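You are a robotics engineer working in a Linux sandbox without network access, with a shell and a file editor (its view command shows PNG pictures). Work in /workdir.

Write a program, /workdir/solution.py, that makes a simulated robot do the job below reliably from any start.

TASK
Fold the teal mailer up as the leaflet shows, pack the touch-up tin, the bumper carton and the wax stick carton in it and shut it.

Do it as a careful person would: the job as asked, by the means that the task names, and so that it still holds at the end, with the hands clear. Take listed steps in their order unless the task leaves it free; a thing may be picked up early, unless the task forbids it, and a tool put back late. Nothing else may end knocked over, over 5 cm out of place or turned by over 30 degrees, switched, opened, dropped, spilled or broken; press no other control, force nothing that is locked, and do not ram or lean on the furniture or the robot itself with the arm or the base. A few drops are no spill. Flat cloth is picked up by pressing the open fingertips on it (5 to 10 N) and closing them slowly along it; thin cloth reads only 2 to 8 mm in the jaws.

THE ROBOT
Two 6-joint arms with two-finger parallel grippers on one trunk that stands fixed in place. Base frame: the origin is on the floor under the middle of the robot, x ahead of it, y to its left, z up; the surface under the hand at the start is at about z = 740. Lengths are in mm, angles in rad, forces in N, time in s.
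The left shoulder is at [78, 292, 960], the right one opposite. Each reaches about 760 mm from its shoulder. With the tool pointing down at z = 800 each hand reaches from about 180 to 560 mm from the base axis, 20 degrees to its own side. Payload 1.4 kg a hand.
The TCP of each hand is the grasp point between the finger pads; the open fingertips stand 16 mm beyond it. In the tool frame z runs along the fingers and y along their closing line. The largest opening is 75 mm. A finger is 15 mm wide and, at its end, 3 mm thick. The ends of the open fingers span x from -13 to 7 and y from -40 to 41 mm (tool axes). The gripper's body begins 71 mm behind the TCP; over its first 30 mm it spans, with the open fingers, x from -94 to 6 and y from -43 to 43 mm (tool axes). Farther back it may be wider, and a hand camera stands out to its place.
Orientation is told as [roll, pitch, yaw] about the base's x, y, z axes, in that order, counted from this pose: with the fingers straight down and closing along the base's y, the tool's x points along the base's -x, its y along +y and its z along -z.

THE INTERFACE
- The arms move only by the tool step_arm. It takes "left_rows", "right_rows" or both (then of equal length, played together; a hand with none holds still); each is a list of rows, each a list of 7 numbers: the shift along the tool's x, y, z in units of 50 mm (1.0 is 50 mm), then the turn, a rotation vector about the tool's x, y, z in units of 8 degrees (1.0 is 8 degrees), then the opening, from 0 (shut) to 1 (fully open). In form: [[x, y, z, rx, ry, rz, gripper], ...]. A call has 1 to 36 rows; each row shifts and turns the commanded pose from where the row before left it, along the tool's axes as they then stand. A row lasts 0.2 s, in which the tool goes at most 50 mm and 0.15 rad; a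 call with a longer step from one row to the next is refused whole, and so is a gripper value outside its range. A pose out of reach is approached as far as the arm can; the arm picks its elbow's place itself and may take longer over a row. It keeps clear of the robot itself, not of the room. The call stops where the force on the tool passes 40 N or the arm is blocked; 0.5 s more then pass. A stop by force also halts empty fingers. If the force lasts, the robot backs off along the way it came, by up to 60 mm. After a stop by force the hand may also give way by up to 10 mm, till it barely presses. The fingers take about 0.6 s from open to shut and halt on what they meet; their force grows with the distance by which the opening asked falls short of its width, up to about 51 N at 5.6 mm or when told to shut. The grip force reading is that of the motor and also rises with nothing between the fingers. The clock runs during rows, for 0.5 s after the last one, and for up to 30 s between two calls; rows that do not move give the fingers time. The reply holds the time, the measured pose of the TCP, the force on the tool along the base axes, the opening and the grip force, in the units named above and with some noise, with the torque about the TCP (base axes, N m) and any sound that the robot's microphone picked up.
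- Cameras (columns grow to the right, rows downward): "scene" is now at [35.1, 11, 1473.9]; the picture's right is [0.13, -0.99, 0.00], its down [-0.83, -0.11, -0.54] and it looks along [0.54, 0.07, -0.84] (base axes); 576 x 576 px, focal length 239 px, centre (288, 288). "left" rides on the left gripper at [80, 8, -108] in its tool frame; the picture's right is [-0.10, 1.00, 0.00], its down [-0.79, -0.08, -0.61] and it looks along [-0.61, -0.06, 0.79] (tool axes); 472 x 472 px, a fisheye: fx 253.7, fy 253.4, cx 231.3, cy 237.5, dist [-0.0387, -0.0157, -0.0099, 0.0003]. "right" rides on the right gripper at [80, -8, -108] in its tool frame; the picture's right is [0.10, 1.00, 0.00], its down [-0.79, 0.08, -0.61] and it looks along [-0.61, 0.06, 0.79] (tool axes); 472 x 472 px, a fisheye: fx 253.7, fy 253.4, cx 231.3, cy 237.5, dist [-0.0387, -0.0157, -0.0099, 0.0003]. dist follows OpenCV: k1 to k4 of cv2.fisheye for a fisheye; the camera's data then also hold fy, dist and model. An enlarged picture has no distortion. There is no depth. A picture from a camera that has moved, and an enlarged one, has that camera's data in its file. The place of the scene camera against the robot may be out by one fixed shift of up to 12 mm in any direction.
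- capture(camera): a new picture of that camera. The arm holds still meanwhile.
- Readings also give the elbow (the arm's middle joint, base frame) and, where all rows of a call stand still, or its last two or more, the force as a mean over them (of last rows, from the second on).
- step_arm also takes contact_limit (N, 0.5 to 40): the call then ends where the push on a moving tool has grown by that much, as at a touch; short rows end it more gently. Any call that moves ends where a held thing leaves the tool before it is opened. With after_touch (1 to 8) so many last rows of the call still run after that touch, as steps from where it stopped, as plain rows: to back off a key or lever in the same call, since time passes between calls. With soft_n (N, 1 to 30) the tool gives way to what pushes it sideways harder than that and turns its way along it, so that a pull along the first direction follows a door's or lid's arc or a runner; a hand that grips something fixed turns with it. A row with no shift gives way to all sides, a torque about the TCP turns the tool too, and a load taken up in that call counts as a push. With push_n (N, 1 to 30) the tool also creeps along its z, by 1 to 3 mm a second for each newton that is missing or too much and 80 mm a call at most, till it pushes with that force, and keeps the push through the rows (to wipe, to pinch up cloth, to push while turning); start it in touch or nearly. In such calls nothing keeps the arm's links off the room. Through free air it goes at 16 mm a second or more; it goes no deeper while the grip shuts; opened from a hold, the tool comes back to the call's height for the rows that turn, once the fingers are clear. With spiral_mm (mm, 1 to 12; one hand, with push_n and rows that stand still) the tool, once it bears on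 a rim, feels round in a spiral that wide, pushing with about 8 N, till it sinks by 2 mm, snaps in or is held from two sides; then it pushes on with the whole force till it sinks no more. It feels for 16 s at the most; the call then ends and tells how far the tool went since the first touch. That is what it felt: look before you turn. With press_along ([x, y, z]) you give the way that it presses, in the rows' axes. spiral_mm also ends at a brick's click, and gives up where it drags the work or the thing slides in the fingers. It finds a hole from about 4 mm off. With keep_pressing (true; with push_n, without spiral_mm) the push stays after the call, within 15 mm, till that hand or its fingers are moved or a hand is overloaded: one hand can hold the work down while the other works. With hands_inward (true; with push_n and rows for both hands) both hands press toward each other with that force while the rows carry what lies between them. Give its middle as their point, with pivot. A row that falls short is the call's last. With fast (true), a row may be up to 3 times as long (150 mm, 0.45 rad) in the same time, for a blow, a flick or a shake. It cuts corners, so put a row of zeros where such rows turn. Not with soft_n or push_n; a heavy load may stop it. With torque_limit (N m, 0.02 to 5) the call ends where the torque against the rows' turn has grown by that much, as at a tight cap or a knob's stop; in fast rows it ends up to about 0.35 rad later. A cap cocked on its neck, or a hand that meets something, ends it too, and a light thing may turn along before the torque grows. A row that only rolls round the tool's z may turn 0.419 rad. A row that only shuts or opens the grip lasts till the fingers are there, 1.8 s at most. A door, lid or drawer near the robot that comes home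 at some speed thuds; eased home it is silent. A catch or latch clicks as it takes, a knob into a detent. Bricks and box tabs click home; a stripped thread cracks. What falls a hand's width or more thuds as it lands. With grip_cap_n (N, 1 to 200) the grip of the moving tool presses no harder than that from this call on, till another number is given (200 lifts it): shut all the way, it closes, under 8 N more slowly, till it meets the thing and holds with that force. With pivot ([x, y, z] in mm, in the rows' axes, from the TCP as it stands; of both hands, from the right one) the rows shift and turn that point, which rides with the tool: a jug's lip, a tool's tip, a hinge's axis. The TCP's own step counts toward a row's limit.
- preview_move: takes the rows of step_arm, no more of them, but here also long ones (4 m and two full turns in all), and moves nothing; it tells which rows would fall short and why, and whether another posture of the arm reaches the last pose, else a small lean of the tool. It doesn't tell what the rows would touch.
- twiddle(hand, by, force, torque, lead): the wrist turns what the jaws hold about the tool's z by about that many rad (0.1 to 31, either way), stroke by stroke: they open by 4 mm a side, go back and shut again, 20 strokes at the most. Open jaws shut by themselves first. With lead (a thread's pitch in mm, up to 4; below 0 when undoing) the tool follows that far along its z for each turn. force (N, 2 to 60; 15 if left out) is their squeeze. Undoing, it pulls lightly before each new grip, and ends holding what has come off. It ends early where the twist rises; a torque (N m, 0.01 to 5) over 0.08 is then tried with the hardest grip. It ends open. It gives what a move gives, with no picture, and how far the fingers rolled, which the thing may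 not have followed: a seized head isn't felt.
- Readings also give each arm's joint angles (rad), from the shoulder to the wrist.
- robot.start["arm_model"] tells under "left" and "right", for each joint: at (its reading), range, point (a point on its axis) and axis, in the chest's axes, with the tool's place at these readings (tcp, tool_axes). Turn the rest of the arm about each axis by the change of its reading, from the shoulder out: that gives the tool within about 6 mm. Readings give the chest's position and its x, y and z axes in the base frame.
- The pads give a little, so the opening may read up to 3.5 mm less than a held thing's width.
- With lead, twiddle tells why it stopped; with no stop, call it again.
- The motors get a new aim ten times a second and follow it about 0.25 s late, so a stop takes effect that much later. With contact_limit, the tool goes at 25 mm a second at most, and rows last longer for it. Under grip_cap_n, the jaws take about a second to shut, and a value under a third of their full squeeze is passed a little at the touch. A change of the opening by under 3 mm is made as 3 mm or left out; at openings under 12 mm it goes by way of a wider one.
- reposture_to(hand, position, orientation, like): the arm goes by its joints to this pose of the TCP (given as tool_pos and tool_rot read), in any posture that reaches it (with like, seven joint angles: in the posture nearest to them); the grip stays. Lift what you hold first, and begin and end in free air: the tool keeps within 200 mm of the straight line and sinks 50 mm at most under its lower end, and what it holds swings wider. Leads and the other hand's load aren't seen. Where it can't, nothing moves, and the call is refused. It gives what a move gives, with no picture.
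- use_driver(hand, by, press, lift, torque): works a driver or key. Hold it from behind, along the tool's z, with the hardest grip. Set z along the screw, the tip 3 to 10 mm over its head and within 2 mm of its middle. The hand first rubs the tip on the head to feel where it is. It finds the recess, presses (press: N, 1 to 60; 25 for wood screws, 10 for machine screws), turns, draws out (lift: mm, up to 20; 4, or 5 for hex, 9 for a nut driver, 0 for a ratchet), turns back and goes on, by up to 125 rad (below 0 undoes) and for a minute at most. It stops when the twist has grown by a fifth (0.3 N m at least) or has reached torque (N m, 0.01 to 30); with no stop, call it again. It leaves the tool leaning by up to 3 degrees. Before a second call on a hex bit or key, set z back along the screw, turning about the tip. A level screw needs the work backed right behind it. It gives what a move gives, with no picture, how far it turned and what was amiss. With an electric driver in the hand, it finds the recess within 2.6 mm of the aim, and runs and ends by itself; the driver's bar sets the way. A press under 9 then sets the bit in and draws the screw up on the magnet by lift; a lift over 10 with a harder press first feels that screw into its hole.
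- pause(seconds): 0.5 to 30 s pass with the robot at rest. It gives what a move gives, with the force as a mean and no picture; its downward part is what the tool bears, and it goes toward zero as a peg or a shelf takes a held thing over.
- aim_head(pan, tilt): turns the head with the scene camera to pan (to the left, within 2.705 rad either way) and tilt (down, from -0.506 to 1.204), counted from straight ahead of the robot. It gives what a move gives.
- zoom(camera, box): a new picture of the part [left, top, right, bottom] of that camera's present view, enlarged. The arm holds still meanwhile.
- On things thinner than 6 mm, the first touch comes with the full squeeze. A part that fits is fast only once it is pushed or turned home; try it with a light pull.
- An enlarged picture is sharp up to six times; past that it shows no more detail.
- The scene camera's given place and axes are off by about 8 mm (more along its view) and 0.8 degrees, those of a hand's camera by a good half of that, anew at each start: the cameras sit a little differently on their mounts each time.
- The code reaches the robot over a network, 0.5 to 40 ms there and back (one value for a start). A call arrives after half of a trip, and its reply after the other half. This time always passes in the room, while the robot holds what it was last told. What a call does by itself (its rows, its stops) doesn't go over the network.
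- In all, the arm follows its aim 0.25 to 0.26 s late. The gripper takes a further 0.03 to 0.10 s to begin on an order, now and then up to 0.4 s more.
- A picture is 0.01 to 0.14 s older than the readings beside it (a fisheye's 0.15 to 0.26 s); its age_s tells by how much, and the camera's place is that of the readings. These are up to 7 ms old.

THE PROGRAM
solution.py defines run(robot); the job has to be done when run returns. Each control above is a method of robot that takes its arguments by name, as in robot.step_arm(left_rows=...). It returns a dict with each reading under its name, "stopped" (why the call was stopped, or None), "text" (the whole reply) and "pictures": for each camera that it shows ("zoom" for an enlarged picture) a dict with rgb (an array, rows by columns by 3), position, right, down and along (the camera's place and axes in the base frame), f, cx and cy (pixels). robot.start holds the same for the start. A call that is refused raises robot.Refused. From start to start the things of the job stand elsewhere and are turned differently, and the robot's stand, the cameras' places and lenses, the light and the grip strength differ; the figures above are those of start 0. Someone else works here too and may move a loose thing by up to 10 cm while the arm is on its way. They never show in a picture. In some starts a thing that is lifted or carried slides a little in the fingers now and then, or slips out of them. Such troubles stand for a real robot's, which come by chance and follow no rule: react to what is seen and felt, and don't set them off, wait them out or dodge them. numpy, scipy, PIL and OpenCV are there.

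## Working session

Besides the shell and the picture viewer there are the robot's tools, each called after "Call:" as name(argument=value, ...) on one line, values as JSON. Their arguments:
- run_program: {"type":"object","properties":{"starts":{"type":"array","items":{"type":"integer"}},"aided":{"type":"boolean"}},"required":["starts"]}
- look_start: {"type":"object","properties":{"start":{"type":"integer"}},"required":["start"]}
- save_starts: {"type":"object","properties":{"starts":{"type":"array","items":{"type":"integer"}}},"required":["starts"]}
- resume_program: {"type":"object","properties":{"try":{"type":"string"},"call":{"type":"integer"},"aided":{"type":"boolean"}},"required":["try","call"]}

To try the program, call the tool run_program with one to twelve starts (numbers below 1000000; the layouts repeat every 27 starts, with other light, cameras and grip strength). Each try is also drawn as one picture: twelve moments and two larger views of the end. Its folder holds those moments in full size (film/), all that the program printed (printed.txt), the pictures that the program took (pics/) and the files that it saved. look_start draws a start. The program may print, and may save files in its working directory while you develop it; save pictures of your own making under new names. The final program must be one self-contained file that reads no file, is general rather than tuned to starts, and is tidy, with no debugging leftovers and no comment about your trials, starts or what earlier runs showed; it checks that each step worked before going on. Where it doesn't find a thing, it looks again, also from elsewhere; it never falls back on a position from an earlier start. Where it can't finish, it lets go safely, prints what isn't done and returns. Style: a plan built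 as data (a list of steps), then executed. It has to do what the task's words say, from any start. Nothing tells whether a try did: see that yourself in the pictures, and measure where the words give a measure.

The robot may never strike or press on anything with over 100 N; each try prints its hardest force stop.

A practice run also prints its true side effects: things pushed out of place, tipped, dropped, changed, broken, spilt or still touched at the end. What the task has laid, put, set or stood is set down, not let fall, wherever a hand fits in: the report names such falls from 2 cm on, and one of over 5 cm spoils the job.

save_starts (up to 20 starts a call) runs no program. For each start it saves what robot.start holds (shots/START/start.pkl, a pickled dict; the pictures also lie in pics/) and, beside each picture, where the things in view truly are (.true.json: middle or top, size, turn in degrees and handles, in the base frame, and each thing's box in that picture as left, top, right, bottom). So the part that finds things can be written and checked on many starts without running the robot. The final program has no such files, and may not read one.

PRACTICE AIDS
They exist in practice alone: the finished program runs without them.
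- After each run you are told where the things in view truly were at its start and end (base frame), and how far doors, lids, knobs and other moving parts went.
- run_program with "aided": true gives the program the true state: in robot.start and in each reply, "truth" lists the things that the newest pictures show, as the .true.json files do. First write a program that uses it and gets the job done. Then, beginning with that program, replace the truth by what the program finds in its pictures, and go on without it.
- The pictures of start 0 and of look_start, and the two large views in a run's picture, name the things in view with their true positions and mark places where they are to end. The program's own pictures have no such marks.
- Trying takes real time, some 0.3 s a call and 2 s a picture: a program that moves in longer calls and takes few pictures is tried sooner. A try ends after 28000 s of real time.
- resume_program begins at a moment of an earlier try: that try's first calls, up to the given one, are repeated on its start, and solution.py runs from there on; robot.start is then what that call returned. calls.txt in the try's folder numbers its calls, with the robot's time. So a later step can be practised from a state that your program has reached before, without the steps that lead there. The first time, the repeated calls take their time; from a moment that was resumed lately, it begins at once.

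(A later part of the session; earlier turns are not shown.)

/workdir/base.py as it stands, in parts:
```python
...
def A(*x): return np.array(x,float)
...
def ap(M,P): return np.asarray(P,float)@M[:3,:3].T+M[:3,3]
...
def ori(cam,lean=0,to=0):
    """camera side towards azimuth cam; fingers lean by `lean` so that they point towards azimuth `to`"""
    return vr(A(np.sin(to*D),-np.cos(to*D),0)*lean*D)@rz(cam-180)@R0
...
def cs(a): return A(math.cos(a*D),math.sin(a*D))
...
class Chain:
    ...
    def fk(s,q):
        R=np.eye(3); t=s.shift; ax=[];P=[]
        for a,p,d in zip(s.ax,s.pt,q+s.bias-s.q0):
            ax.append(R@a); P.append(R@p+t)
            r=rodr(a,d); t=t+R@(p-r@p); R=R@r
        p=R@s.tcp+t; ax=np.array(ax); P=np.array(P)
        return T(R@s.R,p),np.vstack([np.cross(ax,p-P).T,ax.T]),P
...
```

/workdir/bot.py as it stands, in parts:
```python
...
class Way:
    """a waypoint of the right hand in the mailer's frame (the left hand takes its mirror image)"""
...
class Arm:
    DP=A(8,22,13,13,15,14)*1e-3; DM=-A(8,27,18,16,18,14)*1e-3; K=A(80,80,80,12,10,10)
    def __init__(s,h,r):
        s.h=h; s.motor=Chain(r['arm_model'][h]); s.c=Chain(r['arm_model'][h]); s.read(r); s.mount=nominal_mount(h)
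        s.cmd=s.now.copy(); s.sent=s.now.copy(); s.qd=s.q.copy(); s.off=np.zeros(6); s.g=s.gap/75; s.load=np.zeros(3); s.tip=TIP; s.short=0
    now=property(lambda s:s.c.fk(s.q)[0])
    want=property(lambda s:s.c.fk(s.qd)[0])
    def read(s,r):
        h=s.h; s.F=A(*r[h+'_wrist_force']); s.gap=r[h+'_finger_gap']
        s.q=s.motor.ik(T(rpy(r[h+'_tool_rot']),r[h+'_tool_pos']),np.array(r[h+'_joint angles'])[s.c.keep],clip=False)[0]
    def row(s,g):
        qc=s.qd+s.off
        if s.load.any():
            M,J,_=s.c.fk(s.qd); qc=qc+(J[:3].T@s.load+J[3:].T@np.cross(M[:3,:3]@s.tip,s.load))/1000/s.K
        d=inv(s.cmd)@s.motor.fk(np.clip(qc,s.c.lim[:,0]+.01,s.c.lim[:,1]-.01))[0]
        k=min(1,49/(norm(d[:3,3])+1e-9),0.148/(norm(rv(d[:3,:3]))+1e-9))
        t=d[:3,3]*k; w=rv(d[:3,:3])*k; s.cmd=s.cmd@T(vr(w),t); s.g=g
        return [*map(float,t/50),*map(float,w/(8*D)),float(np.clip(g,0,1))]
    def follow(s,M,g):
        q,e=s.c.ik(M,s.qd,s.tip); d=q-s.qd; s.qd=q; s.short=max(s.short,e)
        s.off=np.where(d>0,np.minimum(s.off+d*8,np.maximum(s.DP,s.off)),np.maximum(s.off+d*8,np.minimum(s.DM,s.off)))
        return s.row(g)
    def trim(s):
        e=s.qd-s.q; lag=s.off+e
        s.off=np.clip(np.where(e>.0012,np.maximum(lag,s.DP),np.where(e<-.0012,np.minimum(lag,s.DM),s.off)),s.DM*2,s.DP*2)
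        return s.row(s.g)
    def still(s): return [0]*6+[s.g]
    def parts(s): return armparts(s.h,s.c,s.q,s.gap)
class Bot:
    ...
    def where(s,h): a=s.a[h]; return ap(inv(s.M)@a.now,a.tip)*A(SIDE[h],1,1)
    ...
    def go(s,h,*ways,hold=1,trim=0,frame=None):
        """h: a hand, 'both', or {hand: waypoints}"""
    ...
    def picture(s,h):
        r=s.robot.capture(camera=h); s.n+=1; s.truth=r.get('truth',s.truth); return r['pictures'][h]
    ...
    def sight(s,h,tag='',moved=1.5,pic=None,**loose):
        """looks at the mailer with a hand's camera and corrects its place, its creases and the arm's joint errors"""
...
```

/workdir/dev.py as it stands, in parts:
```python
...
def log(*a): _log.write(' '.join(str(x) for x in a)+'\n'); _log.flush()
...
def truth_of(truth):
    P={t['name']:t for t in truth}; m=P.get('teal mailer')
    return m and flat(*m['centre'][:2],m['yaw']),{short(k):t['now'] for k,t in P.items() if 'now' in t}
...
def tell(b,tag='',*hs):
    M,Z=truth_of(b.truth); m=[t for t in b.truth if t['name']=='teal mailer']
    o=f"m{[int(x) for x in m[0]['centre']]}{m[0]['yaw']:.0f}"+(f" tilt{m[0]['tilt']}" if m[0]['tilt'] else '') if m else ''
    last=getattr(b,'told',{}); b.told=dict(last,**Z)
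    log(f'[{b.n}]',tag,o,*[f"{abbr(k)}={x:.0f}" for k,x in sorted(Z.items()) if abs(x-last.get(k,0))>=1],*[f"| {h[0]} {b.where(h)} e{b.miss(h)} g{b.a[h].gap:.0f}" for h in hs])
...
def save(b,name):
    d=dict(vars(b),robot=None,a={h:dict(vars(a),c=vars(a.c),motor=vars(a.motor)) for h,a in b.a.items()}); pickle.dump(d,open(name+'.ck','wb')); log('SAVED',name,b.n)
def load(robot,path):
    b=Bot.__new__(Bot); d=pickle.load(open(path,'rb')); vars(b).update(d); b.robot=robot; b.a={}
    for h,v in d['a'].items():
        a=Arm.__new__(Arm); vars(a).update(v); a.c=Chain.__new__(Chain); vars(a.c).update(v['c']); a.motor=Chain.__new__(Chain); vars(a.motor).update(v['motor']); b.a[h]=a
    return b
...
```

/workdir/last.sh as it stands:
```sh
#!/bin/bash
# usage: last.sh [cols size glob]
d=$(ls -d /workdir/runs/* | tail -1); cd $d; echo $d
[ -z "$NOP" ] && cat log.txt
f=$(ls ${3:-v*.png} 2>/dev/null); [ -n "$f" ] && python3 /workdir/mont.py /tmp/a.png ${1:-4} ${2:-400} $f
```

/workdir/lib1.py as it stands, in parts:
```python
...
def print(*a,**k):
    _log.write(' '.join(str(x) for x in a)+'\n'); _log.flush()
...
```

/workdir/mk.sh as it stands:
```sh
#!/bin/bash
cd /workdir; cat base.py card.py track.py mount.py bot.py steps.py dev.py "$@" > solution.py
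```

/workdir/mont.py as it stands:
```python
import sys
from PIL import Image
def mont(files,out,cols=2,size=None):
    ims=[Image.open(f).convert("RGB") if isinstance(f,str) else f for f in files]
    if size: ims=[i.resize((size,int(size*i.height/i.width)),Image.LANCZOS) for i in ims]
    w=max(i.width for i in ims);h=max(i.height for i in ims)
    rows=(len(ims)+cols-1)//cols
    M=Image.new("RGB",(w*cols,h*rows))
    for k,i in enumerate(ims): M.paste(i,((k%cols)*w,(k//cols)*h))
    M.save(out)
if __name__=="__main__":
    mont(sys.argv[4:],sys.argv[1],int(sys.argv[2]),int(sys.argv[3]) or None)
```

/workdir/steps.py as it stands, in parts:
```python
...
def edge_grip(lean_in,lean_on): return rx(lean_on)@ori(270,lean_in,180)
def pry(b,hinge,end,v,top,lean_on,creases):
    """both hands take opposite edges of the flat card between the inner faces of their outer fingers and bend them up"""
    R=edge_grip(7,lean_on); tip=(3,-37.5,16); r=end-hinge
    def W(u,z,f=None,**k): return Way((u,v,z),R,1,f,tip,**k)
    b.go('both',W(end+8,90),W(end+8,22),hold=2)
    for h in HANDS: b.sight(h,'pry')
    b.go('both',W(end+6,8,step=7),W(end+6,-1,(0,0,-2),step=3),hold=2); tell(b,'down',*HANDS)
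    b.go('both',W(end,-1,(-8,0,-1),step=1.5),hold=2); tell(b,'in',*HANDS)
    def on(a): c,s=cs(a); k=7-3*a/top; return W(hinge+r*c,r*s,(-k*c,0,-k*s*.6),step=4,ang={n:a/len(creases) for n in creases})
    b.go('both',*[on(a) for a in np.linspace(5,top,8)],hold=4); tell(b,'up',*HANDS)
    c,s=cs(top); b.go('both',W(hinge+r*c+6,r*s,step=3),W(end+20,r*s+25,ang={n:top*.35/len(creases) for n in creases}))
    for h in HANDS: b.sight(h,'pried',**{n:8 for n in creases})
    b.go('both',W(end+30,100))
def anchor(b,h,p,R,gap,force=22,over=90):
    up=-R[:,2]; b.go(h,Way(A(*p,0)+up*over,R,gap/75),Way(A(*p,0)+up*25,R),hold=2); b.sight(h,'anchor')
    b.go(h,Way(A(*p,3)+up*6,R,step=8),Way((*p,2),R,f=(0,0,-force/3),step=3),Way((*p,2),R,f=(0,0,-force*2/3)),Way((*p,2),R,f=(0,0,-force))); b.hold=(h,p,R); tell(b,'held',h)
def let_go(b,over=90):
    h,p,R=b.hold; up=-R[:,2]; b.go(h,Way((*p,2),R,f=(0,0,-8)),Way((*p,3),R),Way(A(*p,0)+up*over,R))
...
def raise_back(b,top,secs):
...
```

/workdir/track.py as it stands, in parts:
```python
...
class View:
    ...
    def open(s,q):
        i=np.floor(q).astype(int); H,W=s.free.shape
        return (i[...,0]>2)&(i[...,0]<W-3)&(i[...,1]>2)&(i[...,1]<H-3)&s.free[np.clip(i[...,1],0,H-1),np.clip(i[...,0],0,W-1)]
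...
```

View /tmp/a.png

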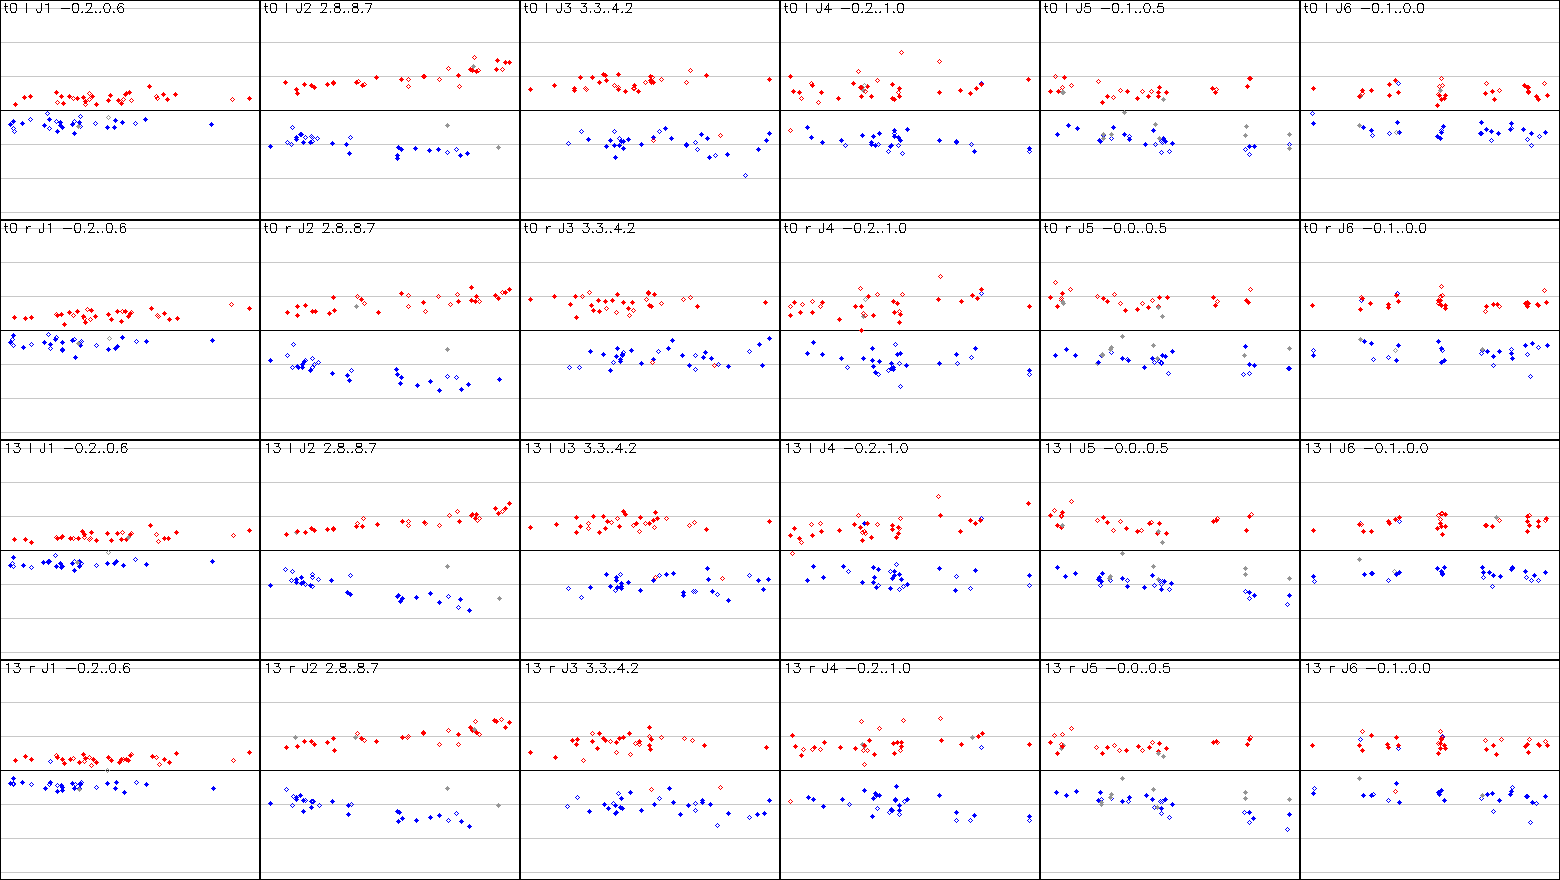

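```bash
cd /workdir; cat > an16.py <<'E'
from geo import *
import glob
np.set_printoptions(precision=2)
L=[];Q=[];S=[];G=[]
for r,run in enumerate(sorted(glob.glob('runs/028*'))):
    am,out=pickle.load(open(f'{run}/fr.pkl','rb'))
    for h in HANDS:
        c=Chain(am[h]); O=[o for o in out if o[0]==h]; q=np.array([o[4] for o in O]); lag=np.array([o[5]-o[4] for o in O])*1e3; dq=q-np.roll(q,1,0)
        for x,l,d,o in zip(q,lag,dq,O):
            W,J,P=c.fk(x); coms=[(ap(W,(-35,0,-110)),1,5),(P[3],.6,2),(P[2],.9,1)]
            Q.append([sum(m*np.cross(p-P[i],A(0,0,-1))@J[3:,i] for p,m,l in coms if i<=l)*9.81e-3 for i in range(6)]); L.append(l); S.append(np.sign(d)*(abs(d)>.006)*(np.sign(d)==np.sign(o[6]))); G.append(r*2+(h=='left'))
L,Q,S,G=map(np.array,(L,Q,S,G))
for j in range(6):
    k=S[:,j]!=0; X=np.c_[S[k,j],S[k,j]*abs(Q[k,j]),Q[k,j]]; f=least_squares(lambda x:X@x-L[k,j],np.zeros(3),loss='soft_l1',f_scale=3); e=L[k,j]-X@f.x
    print(j+1,f.x,e.std().round(1),A(*[(e*S[k,j])[G[k]==g].mean() for g in range(4)]),A(*[e[G[k]==g].mean() for g in range(4)]))
E
python3 an16.py
```

```text
1 [8.21 0.   0.  ] 2.4 [ 0.62 -0.31 -0.16  0.11] [ 0.7  -0.38 -1.11  0.23]
2 [ 6.72  2.57 -0.61] 3.3 [-0.1  -0.38  1.12 -0.69] [-1.78  1.45  0.9  -0.87]
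3 [ 9.4   2.31 -0.32] 4.5 [-1.81  0.12  0.89  0.46] [ 1.78 -0.22 -0.96 -0.58]
4 [13.61  7.7  -3.54] 5.5 [ 0.52 -0.28  2.11 -1.34] [-0.61 -1.12 -0.91 -0.04]
5 [ 14.67  15.77 -11.4 ] 4.0 [ 0.59 -2.01  0.55  1.27] [ 2.3  -1.01 -0.49  0.61]
6 [ 14.89 -12.36 -17.63] 4.0 [ 0.58 -2.63  1.3   0.91] [ 1.2  -1.07 -0.25  0.67]
```

```bash
cd /workdir; python3 - <<'E'
s=open('bot.py').read()
s=s.replace("    DP=A(8,22,13,13,15,14)*1e-3; DM=-A(8,27,18,16,18,14)*1e-3; K=A(80,80,80,12,10,10)\n","""    K=A(80,80,80,12,10,10)
    def lag(s):
        \"\"\"how far each joint trails its command, going down and going up\"\"\"
        W,J,P=s.c.fk(s.qd); weight=np.zeros(6)
        for p,kg,n in((ap(W,(-35,0,-110)),1,6),(P[3],.6,3),(P[2],.9,2)): weight[:n]+=kg*9.81e-3*np.sum(np.cross(p-P,A(0,0,-1))*J[3:].T,1)[:n]
        rub=A(8.2,6.7,9.4,13.6,14.7,14.3)+A(0,2.6,2.3,7.7,15.8,0)*np.abs(weight); sag=A(0,.6,.3,3.5,11.4,0)*weight
        return (-rub-sag)/1000,(rub-sag)/1000
""")
s=s.replace("s.off=np.where(d>0,np.minimum(s.off+d*8,np.maximum(s.DP,s.off)),np.maximum(s.off+d*8,np.minimum(s.DM,s.off)))","lo,hi=s.lag(); s.off=np.where(d>0,np.minimum(s.off+d*8,hi),np.maximum(s.off+d*8,lo))")
s=s.replace("lag=s.off+e\n","lag=s.off+e; lo,hi=s.lag()\n").replace("np.maximum(lag,s.DP)","np.maximum(lag,hi)").replace("np.minimum(lag,s.DM)","np.minimum(lag,lo)").replace("s.DM*2,s.DP*2","lo*2,hi*2")
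open('bot.py','w').write(s)
E
cat > e14.py <<'E'
def main(robot):
    b=load(robot,'/workdir/runs/025_start0/c1.ck'); hinge=92.4; end=152.5; r=end-hinge; v=192
    for lin,lon,k,top in((35,22,8,9),(26,22,8,9),(18,22,8,9),(26,22,5,9),(45,22,8,9),(26,22,8,55)):
        R=edge_grip(lin,lon); tip=(3,-37.5,16)
        def W(u,z,f=None,**k): return Way((u,v,z),R,1,f,tip,**k)
        b.go('both',W(end+8,22),hold=2)
        for h in HANDS: b.sight(h,'pry',moved=6,left_wing=5,right_wing=5)
        b.go('both',W(end+6,8,step=7),W(end+6,-2,(0,0,-2),step=3),hold=2); z0=[b.where(h)[2] for h in HANDS]
        b.go('both',W(end,-2,(-k,0,-1),step=1.5),hold=2); log('VARIANT',lin,lon,k,A(*z0))
        def on(a): c,s=cs(a); return W(hinge+r*c,r*s,(-k*c*c,0,min(a/20,1)*.5),step=3)
        for a in(-2,5,9,14,20,28,40,55):
            if a>top: break
            if a>0: b.go('both',on(a),hold=0)
            b.picture('left'); Z=truth_of(b.truth)[1]; log('  ',a,Z.get('left wing'),Z.get('right wing'),*[b.where(h) for h in HANDS],*[b.a[h].F for h in HANDS])
        b.go('both',W(end+8,top+3))
E
./mk.sh e14.py
```

```text
(no output)
```

Call:
resume_program(try="025_start0", call=14, aided=true)

```text
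start 0: the program ran to its end; ended at 80 s after 76 calls; force stops 1, the hardest at 40 N; side effects: none; picture: runs/029_start0/film.png
truly, at the start (base frame, mm): teal mailer middle [440.0, 57.0, 741.0], turned -71.0 degrees; touch-up tin middle [645.0, 437.0, 751.0], turned 155.0 degrees; teal mailer inside top [444.0, 58.0, 743.0], turned -71.0 degrees; bumper carton middle [640.0, -152.0, 750.0], turned 142.0 degrees; wax stick carton middle [466.0, -243.0, 749.0], turned 179.0 degrees; teal mailer right front ear middle [397.0, -91.0, 741.0], turned to -0.0 degrees (shut 90.0, open 0.0); teal mailer front wall middle [355.0, 26.0, 741.0], turned to 0.0 degrees (shut 90.0, open 0.0); teal mailer left front ear middle [314.0, 145.0, 741.0], turned to -0.0 degrees (shut 90.0, open 0.0); teal mailer right outer wall middle [486.0, -74.0, 741.0], turned to -0.0 degrees (shut 90.0, open 0.0); teal mailer right wall top middle [498.0, -109.0, 741.0], turned to 0.0 degrees (shut 90.0, open 0.0); teal mailer left wall top middle [382.0, 222.0, 741.0], turned to 0.0 degrees (shut 90.0, open 0.0); teal mailer left outer wall middle [394.0, 187.0, 741.0], turned to -0.0 degrees (shut 90.0, open 0.0); teal mailer left inner wall middle [369.0, 258.0, 741.0], turned to 0.0 degrees (shut 90.0, open 0.0); teal mailer right inner wall middle [511.0, -144.0, 741.0], turned to 0.0 degrees (shut 90.0, open 0.0); teal mailer left back ear middle [483.0, 204.0, 741.0], turned to 0.0 degrees (shut 90.0, open 0.0); teal mailer right back ear middle [566.0, -32.0, 741.0], turned to 0.0 degrees (shut 90.0, open 0.0)
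truly, at the end (base frame, mm): teal mailer middle [349.0, -3.0, 742.0], turned -87.0 degrees; touch-up tin middle [645.0, 437.0, 751.0], turned 155.0 degrees; teal mailer inside top [353.0, -3.0, 743.0], turned -87.0 degrees; bumper carton middle [640.0, -152.0, 750.0], turned 142.0 degrees; wax stick carton middle [465.0, -249.0, 749.0], turned -172.0 degrees; teal mailer left lid wing middle [524.0, 123.0, 742.0], turned to -0.0 degrees (shut 90.0, open 0.0); teal mailer right lid wing middle [534.0, -112.0, 742.0], turned to 0.6 degrees (shut 90.0, open 0.0); teal mailer right back ear middle [444.0, -124.0, 742.0], turned to 0.0 degrees (shut 90.0, open 0.0); teal mailer left back ear middle [433.0, 126.0, 742.0], turned to 0.0 degrees (shut 90.0, open 0.0); teal mailer lid middle [529.0, 5.0, 742.0], turned to 0.0 degrees (shut 90.0, open 0.0); teal mailer tuck flap middle [615.0, 9.0, 742.0], turned to 0.0 degrees (shut 90.0, open 0.0); teal mailer back wall middle [440.0, 1.0, 742.0], turned to -0.0 degrees (shut 90.0, open 0.0); teal mailer right outer wall middle [355.0, -141.0, 742.0], turned to 0.0 degrees (shut 90.0, open 0.0); teal mailer left outer wall middle [343.0, 135.0, 742.0], turned to -0.0 degrees (shut 90.0, open 0.0); teal mailer right wall top middle [357.0, -179.0, 742.0], turned to 0.3 degrees (shut 90.0, open 0.0); teal mailer left wall top middle [341.0, 173.0, 742.0], turned to 0.1 degrees (shut 90.0, open 0.0)
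truly, parts that move: teal mailer right front ear turns from 90 (shut) to 0 (open) degrees: -0 at the start, -0 to 0.1 on the way, 0.1 at the end; teal mailer front wall turns from 90 (shut) to 0 (open) degrees: 0 at the start, 0 to 0.1 on the way, 0.1 at the end; teal mailer left front ear turns from 90 (shut) to 0 (open) degrees: -0 at the start, -0 to -0 on the way, 0 at the end; teal mailer right outer wall turns from 90 (shut) to 0 (open) degrees: -0 at the start, -0 to -0 on the way, 0 at the end; teal mailer right wall top turns from 90 (shut) to 0 (open) degrees: 0 at the start, 0 to 0.3 on the way, 0.3 at the end; teal mailer left wall top turns from 90 (shut) to 0 (open) degrees: 0 at the start, 0 to 0.1 on the way, 0.1 at the end; teal mailer left outer wall turns from 90 (shut) to 0 (open) degrees: -0 at the start, -0 to -0 on the way, -0 at the end; teal mailer left inner wall turns from 90 (shut) to 0 (open) degrees: 0 at the start, 0 to 0 on the way, -0 at the end
```

```bash
cd /workdir; ./last.sh 4 330
```

```text
/workdir/runs/029_start0
[16] see l pry 184 0.94 [-0.6 -3.  -0.3]
[17] see r pry 194 0.95 [-7.   1.5  1.1]
VARIANT 35 22 8 [1.4 0.3]
   -2 0.0 0.2 [145.7 192.8   2.7] [151.8 192.9   1.9] [-8.7  8.8  3.8] [ -8.7 -10.1   5.2]
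   5 0.1 2.9 [146.2 189.7   6.3] [151.1 192.    6.8] [ 0.2  7.8 -3.9] [ 0.1 -8.4 -4. ]
   9 -0.0 1.1 [108.5 180.9  20.4] [105.2 179.4  19.5] [-1.3 -0.5 -3.2] [ 1.5 -0.3 -2.7]
[27] see l pry 158 0.92 [-2.7  6.1 -0.3]
[28] see r pry 168 0.92 [-1.2  0.8 -0.7]
VARIANT 26 22 8 [ 0.7 -0.5]
   -2 0.0 1.1 [148.6 190.3   2.4] [147.8 189.2   1. ] [-9.4  9.7  4.5] [ -7.2 -10.3   5.2]
   5 1.4 3.6 [148.6 190.9   6.2] [147.6 190.2   5.9] [ 1.6  8.3 -3.6] [-0.4 -8.5 -4.5]
   9 5.4 4.9 [148.6 191.5  10.4] [147.6 189.6   7.2] [ 0.4  7.4 -3.7] [ 0.3 -7.8 -4.3]
[38] see l pry 145 0.99 [-0.9  1.  -0.5]
[39] see r pry 155 0.99 [-1.1  0.8 -0.2]
VARIANT 18 22 8 [ 0.4 -0.7]
   -2 0.9 0.9 [145.8 190.9   1.7] [150.  187.6   0.4] [-8.3  9.8  3.3] [ -7.6 -11.1   5.7]
   5 3.7 2.5 [145.9 191.    7.1] [149.7 189.    4.4] [ 0.8  7.2 -3.3] [-0.2 -8.4 -3.3]
   9 5.6 6.5 [146.4 189.6   9. ] [148.9 190.6   8.4] [-1.   7.3 -4.8] [ 3.6 -7.5 -3.1]
[49] see l pry 162 0.93 [-1.2  3.1 -0.1]
[50] see r pry 166 0.93 [-5.2  0.5 -0.1]
VARIANT 26 22 5 [ 0.3 -0.7]
   -2 0.7 1.0 [150.6 191.4   1.4] [148.2 189.8   0.5] [-8.7  7.9  4.7] [-7.3 -7.9  4.8]
   5 1.9 1.7 [150.5 191.4   5.5] [148.7 190.4   3.6] [ 0.   5.5 -5. ] [ 2.4 -4.1 -4.9]
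   9 2.5 2.3 [150.7 191.2   9. ] [148.7 190.1   7.3] [-1.5  4.8 -3.6] [-0.1 -4.8 -4.2]
[60] see l pry 195 0.95 [-3.3  4.9  0.7]
[61] see r pry 200 0.94 [-5.9  0.6  1.2]
!! 63 stopped in row 5 (left hand): the force on the tool passed its limit at 40 N (the readings are from after the stop); the commanded pose is now the measured one
VARIANT 45 22 8 [1.  0.6]
   -2 0.9 1.2 [149.8 190.1   2.7] [154.3 187.8   2.3] [-1.   1.3  1.5] [ 0.2 -0.8 -1.2]
   5 1.5 1.9 [148.1 189.1   5.7] [149.3 188.9   5.1] [-0.6  7.1 -4.7] [-0.3 -8.  -3.6]
   9 8.7 7.8 [147.4 192.   13.3] [148.1 190.2  11. ] [ 4.   7.4 -3.2] [-0.6 -8.4 -3.8]
[71] see l pry 176 0.98 [-0.7 -0.4 -0.4]
[72] see r pry 179 0.97 [ 0.8  0.8 -0.8]
VARIANT 26 22 8 [ 0.3 -0.4]
   -2 0.1 0.9 [142.1 190.8   2. ] [153.  186.2   0.8] [-9.8  9.4  4.9] [ -5.6 -11.2   5.4]
   5 0.1 3.3 [143.6 187.3   4.4] [151.6 187.5   5.5] [-1.   7.1 -3.9] [ 2.5 -8.3 -4. ]
   9 -0.0 0.6 [117.7 182.5  17.1] [119.6 181.2  14.3] [-0.8  0.8 -2.7] [ 0.8  0.4 -3.9]
   14 -0.0 0.6 [104.5 181.9  24.4] [100.9 180.5  26.3] [-0.3 -1.  -3.9] [ 1.1 -0.2 -3. ]
   20 -0.0 0.6 [102.3 186.1  33. ] [100.6 183.2  32.8] [-0.5 -0.2 -3.5] [ 1.  -0.1 -3.5]
   28 -0.0 0.6 [101.6 186.4  38.9] [100.2 184.5  37.5] [-1.2  0.9 -4.4] [ 0.1  0.  -4. ]
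   40 -0.0 0.6 [104.2 190.7  49.6] [102.6 186.7  46.6] [ 0.1  0.5 -3.1] [-0.9 -0.1 -3.2]
   55 -0.0 0.6 [107.7 192.4  56.4] [107.9 189.3  53.7] [ 0.2  1.9 -3.2] [-0.6 -0.6 -4.1]
```

```bash
cd /workdir; cat > e14.py <<'E'
def main(robot):
    b=load(robot,'/workdir/runs/025_start0/c1.ck'); hinge=92.4; end=152.5; r=end-hinge; v=192; k=8
    for lin,lon,dn,kin in[(20,22,6,13),(10,22,6,13),(20,22,4,10),(28,22,6,13),(3,22,6,13)]*3:
        R=edge_grip(lin,lon); tip=(3,-37.5,16)
        def W(u,z,f=None,**k): return Way((u,v,z),R,1,f,tip,**k)
        def ang(): b.picture('left'); Z=truth_of(b.truth)[1]; return A(Z.get('left wing',99),Z.get('right wing',99))
        b.go('both',W(end+6,16),hold=2)
        for h in HANDS: b.sight(h,'pry',moved=6,left_wing=5,right_wing=5)
        a0=ang()
        b.go('both',W(end+4,6,step=7),W(end+4,-1,(0,0,-dn/2),step=3),W(end+4,-1,(0,0,-dn)),hold=1); z0=[b.where(h)[[0,2]] for h in HANDS]
        b.go('both',*[W(end+4-4*t,-1,(-kin*t,0,-dn)) for t in np.linspace(0,1,7)[1:]],hold=1); a1=ang(); z1=[b.where(h)[[0,2]] for h in HANDS]
        def on(a): c,s=cs(a); return W(hinge+r*c,r*s,(-k*c*c,0,min(a/20,1)*.5),step=3)
        b.go('both',W(end,-1,(-(k+kin)/2,0,-dn/2)),W(end,-1,(-k,0,-1)),on(9),hold=0)
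        log('V',lin,dn,kin,a0,*z0,'in',*z1,a1,'up',*[b.where(h)[[0,2]] for h in HANDS],ang())
        b.go('both',W(end+8,14))
E
./mk.sh e14.py
```

```text
(no output)
```

Call:
resume_program(try="025_start0", call=14, aided=true)

```text
start 0: the program ran to its end; ended at 150 s after 150 calls; force stops 0; side effects: none; picture: runs/030_start0/film.png
truly, at the start (base frame, mm): teal mailer middle [440.0, 57.0, 741.0], turned -71.0 degrees; touch-up tin middle [645.0, 437.0, 751.0], turned 155.0 degrees; teal mailer inside top [444.0, 58.0, 743.0], turned -71.0 degrees; bumper carton middle [640.0, -152.0, 750.0], turned 142.0 degrees; wax stick carton middle [466.0, -243.0, 749.0], turned 179.0 degrees; teal mailer right front ear middle [397.0, -91.0, 741.0], turned to -0.0 degrees (shut 90.0, open 0.0); teal mailer front wall middle [355.0, 26.0, 741.0], turned to 0.0 degrees (shut 90.0, open 0.0); teal mailer left front ear middle [314.0, 145.0, 741.0], turned to -0.0 degrees (shut 90.0, open 0.0); teal mailer right outer wall middle [486.0, -74.0, 741.0], turned to -0.0 degrees (shut 90.0, open 0.0); teal mailer right wall top middle [498.0, -109.0, 741.0], turned to 0.0 degrees (shut 90.0, open 0.0); teal mailer left wall top middle [382.0, 222.0, 741.0], turned to 0.0 degrees (shut 90.0, open 0.0); teal mailer left outer wall middle [394.0, 187.0, 741.0], turned to -0.0 degrees (shut 90.0, open 0.0); teal mailer left inner wall middle [369.0, 258.0, 741.0], turned to 0.0 degrees (shut 90.0, open 0.0); teal mailer right inner wall middle [511.0, -144.0, 741.0], turned to 0.0 degrees (shut 90.0, open 0.0); teal mailer left back ear middle [483.0, 204.0, 741.0], turned to 0.0 degrees (shut 90.0, open 0.0); teal mailer right back ear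 middle [566.0, -32.0, 741.0], turned to 0.0 degrees (shut 90.0, open 0.0)
truly, at the end (base frame, mm): teal mailer middle [358.0, -8.0, 742.0], turned -87.0 degrees; touch-up tin middle [645.0, 437.0, 751.0], turned 155.0 degrees; teal mailer inside top [362.0, -8.0, 743.0], turned -87.0 degrees; bumper carton middle [640.0, -152.0, 750.0], turned 142.0 degrees; wax stick carton middle [466.0, -249.0, 749.0], turned -173.0 degrees; teal mailer right lid wing middle [543.0, -117.0, 742.0], turned to 1.1 degrees (shut 90.0, open 0.0); teal mailer left lid wing middle [532.0, 118.0, 742.0], turned to 1.1 degrees (shut 90.0, open 0.0); teal mailer right back ear middle [453.0, -129.0, 742.0], turned to 0.1 degrees (shut 90.0, open 0.0); teal mailer left back ear middle [441.0, 121.0, 742.0], turned to 0.0 degrees (shut 90.0, open 0.0); teal mailer lid middle [538.0, 0.0, 741.0], turned to 0.0 degrees (shut 90.0, open 0.0); teal mailer tuck flap middle [623.0, 4.0, 742.0], turned to 0.1 degrees (shut 90.0, open 0.0); teal mailer back wall middle [449.0, -4.0, 742.0], turned to -0.0 degrees (shut 90.0, open 0.0); teal mailer right outer wall middle [364.0, -146.0, 742.0], turned to 0.0 degrees (shut 90.0, open 0.0); teal mailer right wall top middle [365.0, -184.0, 742.0], turned to 0.3 degrees (shut 90.0, open 0.0); teal mailer left outer wall middle [351.0, 130.0, 742.0], turned to 0.0 degrees (shut 90.0, open 0.0); teal mailer left wall top middle [350.0, 168.0, 742.0], turned to 0.0 degrees (shut 90.0, open 0.0)
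truly, parts that move: teal mailer right front ear turns from 90 (shut) to 0 (open) degrees: -0 at the start, -0 to 0.1 on the way, 0.1 at the end; teal mailer front wall turns from 90 (shut) to 0 (open) degrees: 0 at the start, 0 to 0.1 on the way, 0.1 at the end; teal mailer left front ear turns from 90 (shut) to 0 (open) degrees: -0 at the start, -0 to -0 on the way, 0 at the end; teal mailer right outer wall turns from 90 (shut) to 0 (open) degrees: -0 at the start, -0 to -0 on the way, 0 at the end; teal mailer right wall top turns from 90 (shut) to 0 (open) degrees: 0 at the start, 0 to 0.3 on the way, 0.3 at the end; teal mailer left wall top turns from 90 (shut) to 0 (open) degrees: 0 at the start, 0 to 0.1 on the way, 0 at the end; teal mailer left outer wall turns from 90 (shut) to 0 (open) degrees: -0 at the start, -0.1 to -0 on the way, 0 at the end; teal mailer left inner wall turns from 90 (shut) to 0 (open) degrees: 0 at the start, 0 to 0 on the way, 0 at the end
```

```bash
cd /workdir; ./last.sh 4 330 | grep -v see
```

```text
/workdir/runs/030_start0
V 20 6 13 [0. 0.] [157.6   0.4] [158.2  -0.8] in [146.4   1.4] [145.8   0.9] [-0.  0.] up [148.3   9.1] [147.8  10.7] [3.8 6.8]
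V 10 6 13 [1.2 1.1] [158.4   0.4] [155.6  -0.7] in [145.6   1.5] [145.7   0.7] [1.1 1.1] up [148.   11.2] [147.7  10.6] [3.8 4.7]
V 20 4 10 [1.  1.3] [157.6   0.4] [159.5  -0.4] in [146.5   1.3] [147.7   0.7] [0.6 1.2] up [146.9  10.2] [148.4   7.8] [5.6 4.9]
V 28 6 13 [1.  1.2] [155.1   0.9] [158.3  -1.4] in [143.2   2.5] [148.1   0.4] [-0.1  1.2] up [106.   23.3] [103.1  19.7] [-0.   0.9]
V 3 6 13 [-0.   0.9] [157.1  -0.1] [155.9  -0.9] in [143.9   0.6] [145.6   0.2] [-0.   0.9] up [146.5   8. ] [147.3   8.8] [2.9 5.1]
V 20 6 13 [1.2 1.1] [157.1  -0.3] [159.6  -1.5] in [147.1   0.8] [143.    0.1] [1.1 1.1] up [148.5   9.2] [145.5  11.5] [4.  7.2]
V 10 6 13 [1.  1.3] [156.8  -0.3] [156.7  -1. ] in [141.6   1. ] [148.1   0.1] [0.7 1.2] up [143.8  10.6] [150.    8.5] [4.8 4.6]
V 20 4 10 [1.1 1.2] [157.8   0.1] [159.2  -1. ] in [142.9   1.5] [150.1   0. ] [0.7 1.2] up [145.2  10. ] [149.   8.] [4.7 4.2]
V 28 6 13 [1.3 0.9] [158.5  -1. ] [159.   -1.5] in [147.1   0.7] [143.7   0.1] [1.1 0.9] up [147.9  10.2] [146.3   8.8] [5.6 4.8]
V 3 6 13 [1.1 1.3] [156.3  -0.6] [157.5  -1.5] in [143.6   0.5] [145.2  -0.2] [0.8 1.3] up [145.8   9.1] [147.4   7.5] [3.7 3.9]
V 20 6 13 [1.1 1.1] [158.2  -0.9] [159.8  -1.5] in [140.7   0.8] [148.9  -0.1] [0.7 1. ] up [144.    7.9] [149.6   9. ] [4.2 6.2]
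V 10 6 13 [1.1 1.1] [159.9  -0.5] [157.3  -1.6] in [143.    0.8] [146.5  -0.1] [1. 1.] up [145.3   8.7] [148.4   7.4] [3.8 3.6]
V 20 4 10 [1.1 1.2] [158.3  -0.4] [159.5  -0.8] in [143.6   0.9] [148.9   0.4] [0.7 1.1] up [144.9   7.5] [148.9   8.8] [3.3 6. ]
V 28 6 13 [1.1 1.2] [159.4  -0.8] [160.4  -1.7] in [140.7   0.9] [150.4  -0. ] [0.4 1.2] up [143.2   9.3] [151.    8.1] [4.9 5.6]
V 3 6 13 [1.2 1.2] [156.8  -0.5] [156.5  -1.6] in [145.8   0.4] [143.6  -0.5] [1.2 1. ] up [147.9   8.9] [145.9   5.3] [4.4 2.2]
```

```bash
cd /workdir; python3 - <<'E'
s=open('steps.py').read()
i=s.index("def pry("); j=s.index("def anchor(")
s=s[:i]+'''def pry(b,hinge,end,v,top,lean_on,creases):
    """both hands take opposite edges of the flat card between the inner faces of their outer fingers and bend them up"""
    R=edge_grip(14,lean_on); tip=(3,-37.5,16); r=end-hinge
    def W(u,z,f=None,**k): return Way((u,v,z),R,1,f,tip,**k)
    b.go('both',W(end+8,90),W(end+6,16),hold=2)
    for h in HANDS: b.sight(h,'pry')
    b.go('both',W(end+5,6,step=7),W(end+5,-1,(0,0,-2.5),step=3),W(end+5,-1,(0,0,-5)),W(end+5,-1,(0,0,-5)),*[W(end+5-5*t,-1,(-12*t,0,-5)) for t in np.linspace(0,1,7)[1:]]); tell(b,'in',*HANDS)
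    def on(a): c,s=cs(a); return W(hinge+r*c,r*s,(-8*c*c,0,0),step=3,ang={n:a/len(creases) for n in creases})
    b.go('both',W(end,-1,(-10,0,-3)),W(end,-1,(-8,0,-1)),*[on(a) for a in np.linspace(5,top,8)],hold=8); tell(b,'up',*HANDS)
    c,s=cs(top); b.go('both',W(hinge+r*c+6,r*s,step=3),W(end+15,r*s+15,ang={n:top*.4/len(creases) for n in creases}))
    for h in HANDS: b.sight(h,'pried',moved=4,**{k+'_'+n:8 for n in creases for k in HANDS})
    tell(b,'pried'); b.go('both',W(end+30,100))
'''+s[j:]
open('steps.py','w').write(s)
E
cat > e13.py <<'E'
def main(robot):
    b=load(robot,'/workdir/runs/025_start0/c1.ck')
    pry(b,92.4,152.5,192,55,22,['wing']); save(b,'c2')
    anchor(b,'left',(216,0),ori(270),62); raise_back(b,160,8); let_go(b); save(b,'c3')
E
./mk.sh e13.py
```

```text
(no output)
```

Call:
resume_program(try="025_start0", call=14, aided=true)

```text
start 0: the program ran to its end; ended at 51 s after 18 calls; force stops 0; side effects: kit box left inner is still touched; picture: runs/031_start0/film.png
truly, at the start (base frame, mm): teal mailer middle [440.0, 57.0, 741.0], turned -71.0 degrees; touch-up tin middle [645.0, 437.0, 751.0], turned 155.0 degrees; teal mailer inside top [444.0, 58.0, 743.0], turned -71.0 degrees; bumper carton middle [640.0, -152.0, 750.0], turned 142.0 degrees; wax stick carton middle [466.0, -243.0, 749.0], turned 179.0 degrees; teal mailer right front ear middle [397.0, -91.0, 741.0], turned to -0.0 degrees (shut 90.0, open 0.0); teal mailer front wall middle [355.0, 26.0, 741.0], turned to 0.0 degrees (shut 90.0, open 0.0); teal mailer left front ear middle [314.0, 145.0, 741.0], turned to -0.0 degrees (shut 90.0, open 0.0); teal mailer right outer wall middle [486.0, -74.0, 741.0], turned to -0.0 degrees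 (shut 90.0, open 0.0); teal mailer right wall top middle [498.0, -109.0, 741.0], turned to 0.0 degrees (shut 90.0, open 0.0); teal mailer left wall top middle [382.0, 222.0, 741.0], turned to 0.0 degrees (shut 90.0, open 0.0); teal mailer left outer wall middle [394.0, 187.0, 741.0], turned to -0.0 degrees (shut 90.0, open 0.0); teal mailer left inner wall middle [369.0, 258.0, 741.0], turned to 0.0 degrees (shut 90.0, open 0.0); teal mailer right inner wall middle [511.0, -144.0, 741.0], turned to 0.0 degrees (shut 90.0, open 0.0); teal mailer left back ear middle [483.0, 204.0, 741.0], turned to 0.0 degrees (shut 90.0, open 0.0); teal mailer right back ear middle [566.0, -32.0, 741.0], turned to 0.0 degrees (shut 90.0, open 0.0)
truly, at the end (base frame, mm): teal mailer middle [352.0, -7.0, 742.0], turned -90.0 degrees; touch-up tin middle [645.0, 437.0, 751.0], turned 155.0 degrees; teal mailer inside top [356.0, -7.0, 743.0], turned -90.0 degrees; bumper carton middle [640.0, -152.0, 750.0], turned 142.0 degrees; wax stick carton middle [466.0, -247.0, 749.0], turned -172.0 degrees; teal mailer left inner wall middle [352.0, 206.0, 741.0], turned to 0.2 degrees (shut 90.0, open 0.0); teal mailer left wall top middle [352.0, 169.0, 741.0], turned to -0.1 degrees (shut 90.0, open 0.0); teal mailer left outer wall middle [352.0, 131.0, 742.0], turned to -0.0 degrees (shut 90.0, open 0.0); teal mailer right lid wing middle [532.0, -125.0, 742.0], turned to 0.0 degrees (shut 90.0, open 0.0); teal mailer right back ear middle [441.0, -132.0, 742.0], turned to 0.0 degrees (shut 90.0, open 0.0); teal mailer left back ear middle [441.0, 118.0, 742.0], turned to 0.0 degrees (shut 90.0, open 0.0); teal mailer left front ear middle [262.0, 118.0, 742.0], turned to 0.0 degrees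 (shut 90.0, open 0.0); teal mailer lid middle [532.0, -7.0, 742.0], turned to 0.0 degrees (shut 90.0, open 0.0); teal mailer back wall middle [443.0, -7.0, 742.0], turned to -0.0 degrees (shut 90.0, open 0.0); teal mailer right outer wall middle [352.0, -145.0, 742.0], turned to -0.0 degrees (shut 90.0, open 0.0); teal mailer tuck flap middle [618.0, -7.0, 742.0], turned to 0.0 degrees (shut 90.0, open 0.0)
truly, parts that move: teal mailer right front ear turns from 90 (shut) to 0 (open) degrees: -0 at the start, -0 to 0.1 on the way, 0.1 at the end; teal mailer front wall turns from 90 (shut) to 0 (open) degrees: 0 at the start, 0 to 0.1 on the way, 0.1 at the end; teal mailer left front ear turns from 90 (shut) to 0 (open) degrees: -0 at the start, -0 to -0 on the way, 0 at the end; teal mailer right outer wall turns from 90 (shut) to 0 (open) degrees: -0 at the start, -0 to -0 on the way, -0 at the end; teal mailer right wall top turns from 90 (shut) to 0 (open) degrees: 0 at the start, 0 to 0.3 on the way, 0.3 at the end; teal mailer left wall top turns from 90 (shut) to 0 (open) degrees: 0 at the start, -0.1 to 0.1 on the way, -0.1 at the end; teal mailer left outer wall turns from 90 (shut) to 0 (open) degrees: -0 at the start, -0 to -0 on the way, -0 at the end; teal mailer left inner wall turns from 90 (shut) to 0 (open) degrees: 0 at the start, 0 to 0.2 on the way, 0.2 at the end
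```

```bash
cd /workdir; ./last.sh 5 330
```

```text
/workdir/runs/031_start0
[16] see l pry 127 0.98 [ 1.9 -2.8 -0. ]
[17] see r pry 141 0.98 [-1.7 -0.8  0.9]
[18] in m[355, 1, 742]-88 | l [146.  187.8   1.8] e[-6.5 -4.2  2.8] g75 | r [146.8 189.4   0.9] e[-5.7 -2.6  1.9] g75
[19] up m[352, -7, 742]-90 | l [110.6 193.5  53.2] e[-16.3   1.5   3.9] g75 | r [108.3 191.9  53.3] e[-18.6  -0.1   4. ] g75
[21] see l pried 159 0.99 [13.4 -2.8  0.2]
[22] see r pried 158 0.99 [-8.5 -0.2 -0.2]
[22] pried m[352, -7, 742]-90
SAVED c2 23
[25] see l anchor 150 0.95 [-2.8  5.8  0.7]
[26] held m[352, -7, 742]-90 | l [218.8  -3.    1.3] e[ 2.8 -3.  -0.7] g62
[29] see r wing 188 0.93 [-3.3 -0.9  0.5]
[30] under m[352, -7, 742]-90 | r [127.4 184.8   5.9] e[-0.6  0.3  0.9] g0
[32] see r push 35 0.19 [0. 0. 0.] back:45/-0
TROUBLE lost sight of the mailer
```

View /tmp/a.png

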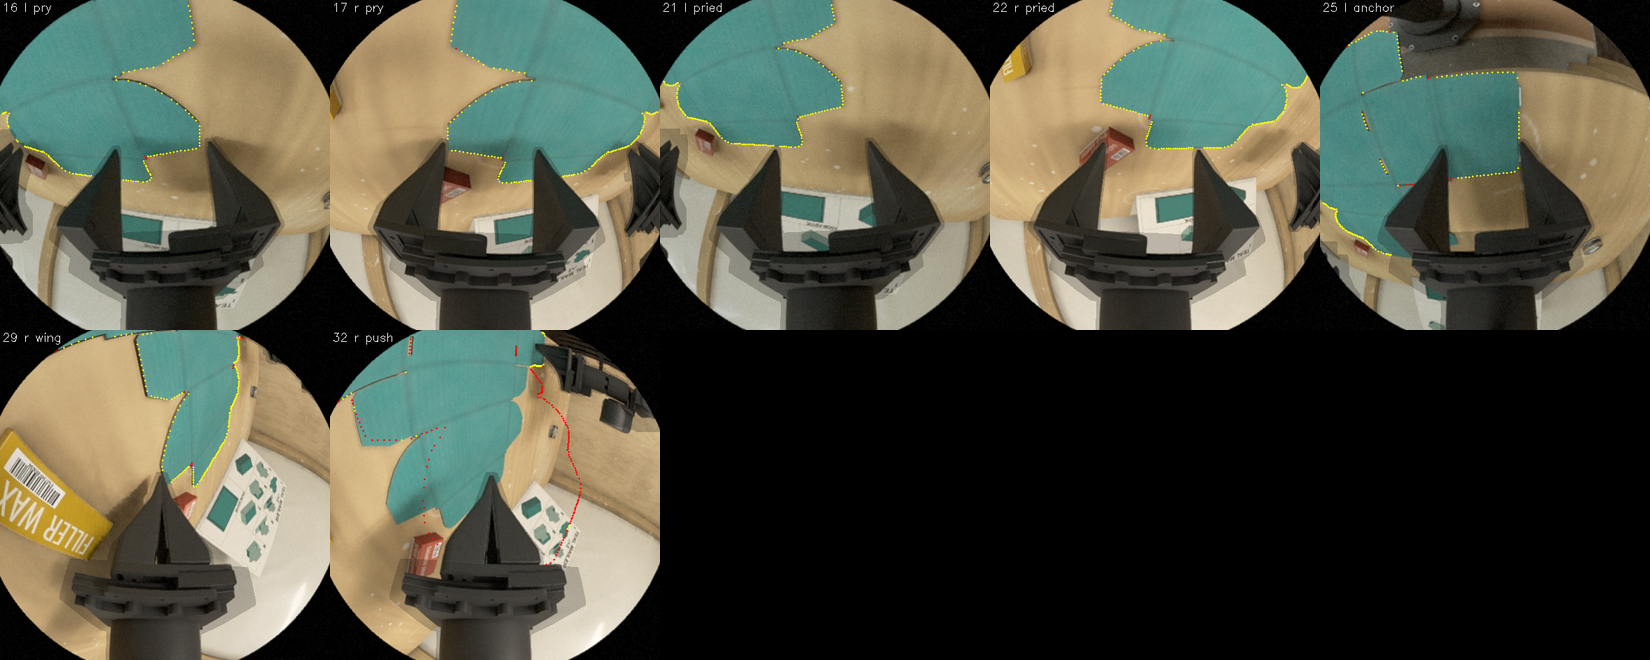

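```bash
cd /workdir; cat > e14.py <<'E'
def main(robot):
    b=load(robot,'/workdir/runs/025_start0/c1.ck'); hinge=92.4; end=152.5; r=end-hinge; v=192; k=8
    for lin,lon,n,seat in[(14,22,28,0),(14,22,6,1),(14,22,28,1),(4,22,28,0),(14,32,28,0)]*3:
        R=edge_grip(lin,lon); tip=(3,-37.5,16); dn=4; kin=11
        def W(u,z,f=None,**k): return Way((u,v,z),R,1,f,tip,**k)
        def ang(): b.picture('left'); Z=truth_of(b.truth)[1]; return A(Z.get('left wing',99),Z.get('right wing',99))
        b.go('both',W(end-14,16),W(end-14,1,(0,0,-4),step=5),W(end-14,1,(0,0,-4)),W(end-14,16),W(end+5,16),hold=2)
        for h in HANDS: b.sight(h,'pry',moved=6,left_wing=5,right_wing=5)
        a0=ang()
        b.go('both',W(end+4,6,step=7),W(end+4,-1,(0,0,-dn/2),step=3),W(end+4,-1,(0,0,-dn)),hold=1); z0=[b.where(h)[[0,2]] for h in HANDS]
        b.go('both',*[W(end+4-4*t,-1,(-kin*t,0,-dn)) for t in np.linspace(0,1,n+1)[1:]],hold=1)
        if seat: b.go('both',*[W(end,-1,(-x,0,-z)) for x,z in((7,5),(3,6),(1,8),(1,8),(1,8),(3,8),(5,8),(7,7),(9,6))],hold=1)
        a1=ang(); z1=[b.where(h)[[0,2]] for h in HANDS]
        def on(a): c,s=cs(a); return W(hinge+r*c,r*s,(-k*c*c,0,min(a/20,1)*.5),step=3)
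        b.go('both',W(end,-1,(-9,0,-dn/2)),W(end,-1,(-k,0,-1)),on(9),hold=0)
        log('V',lin,lon,n,seat,a0,*z0,'in',*z1,a1,'up',*[b.where(h)[[0,2]] for h in HANDS],ang())
        b.go('both',W(end+8,14))
E
./mk.sh e14.py
```

```text
(no output)
```

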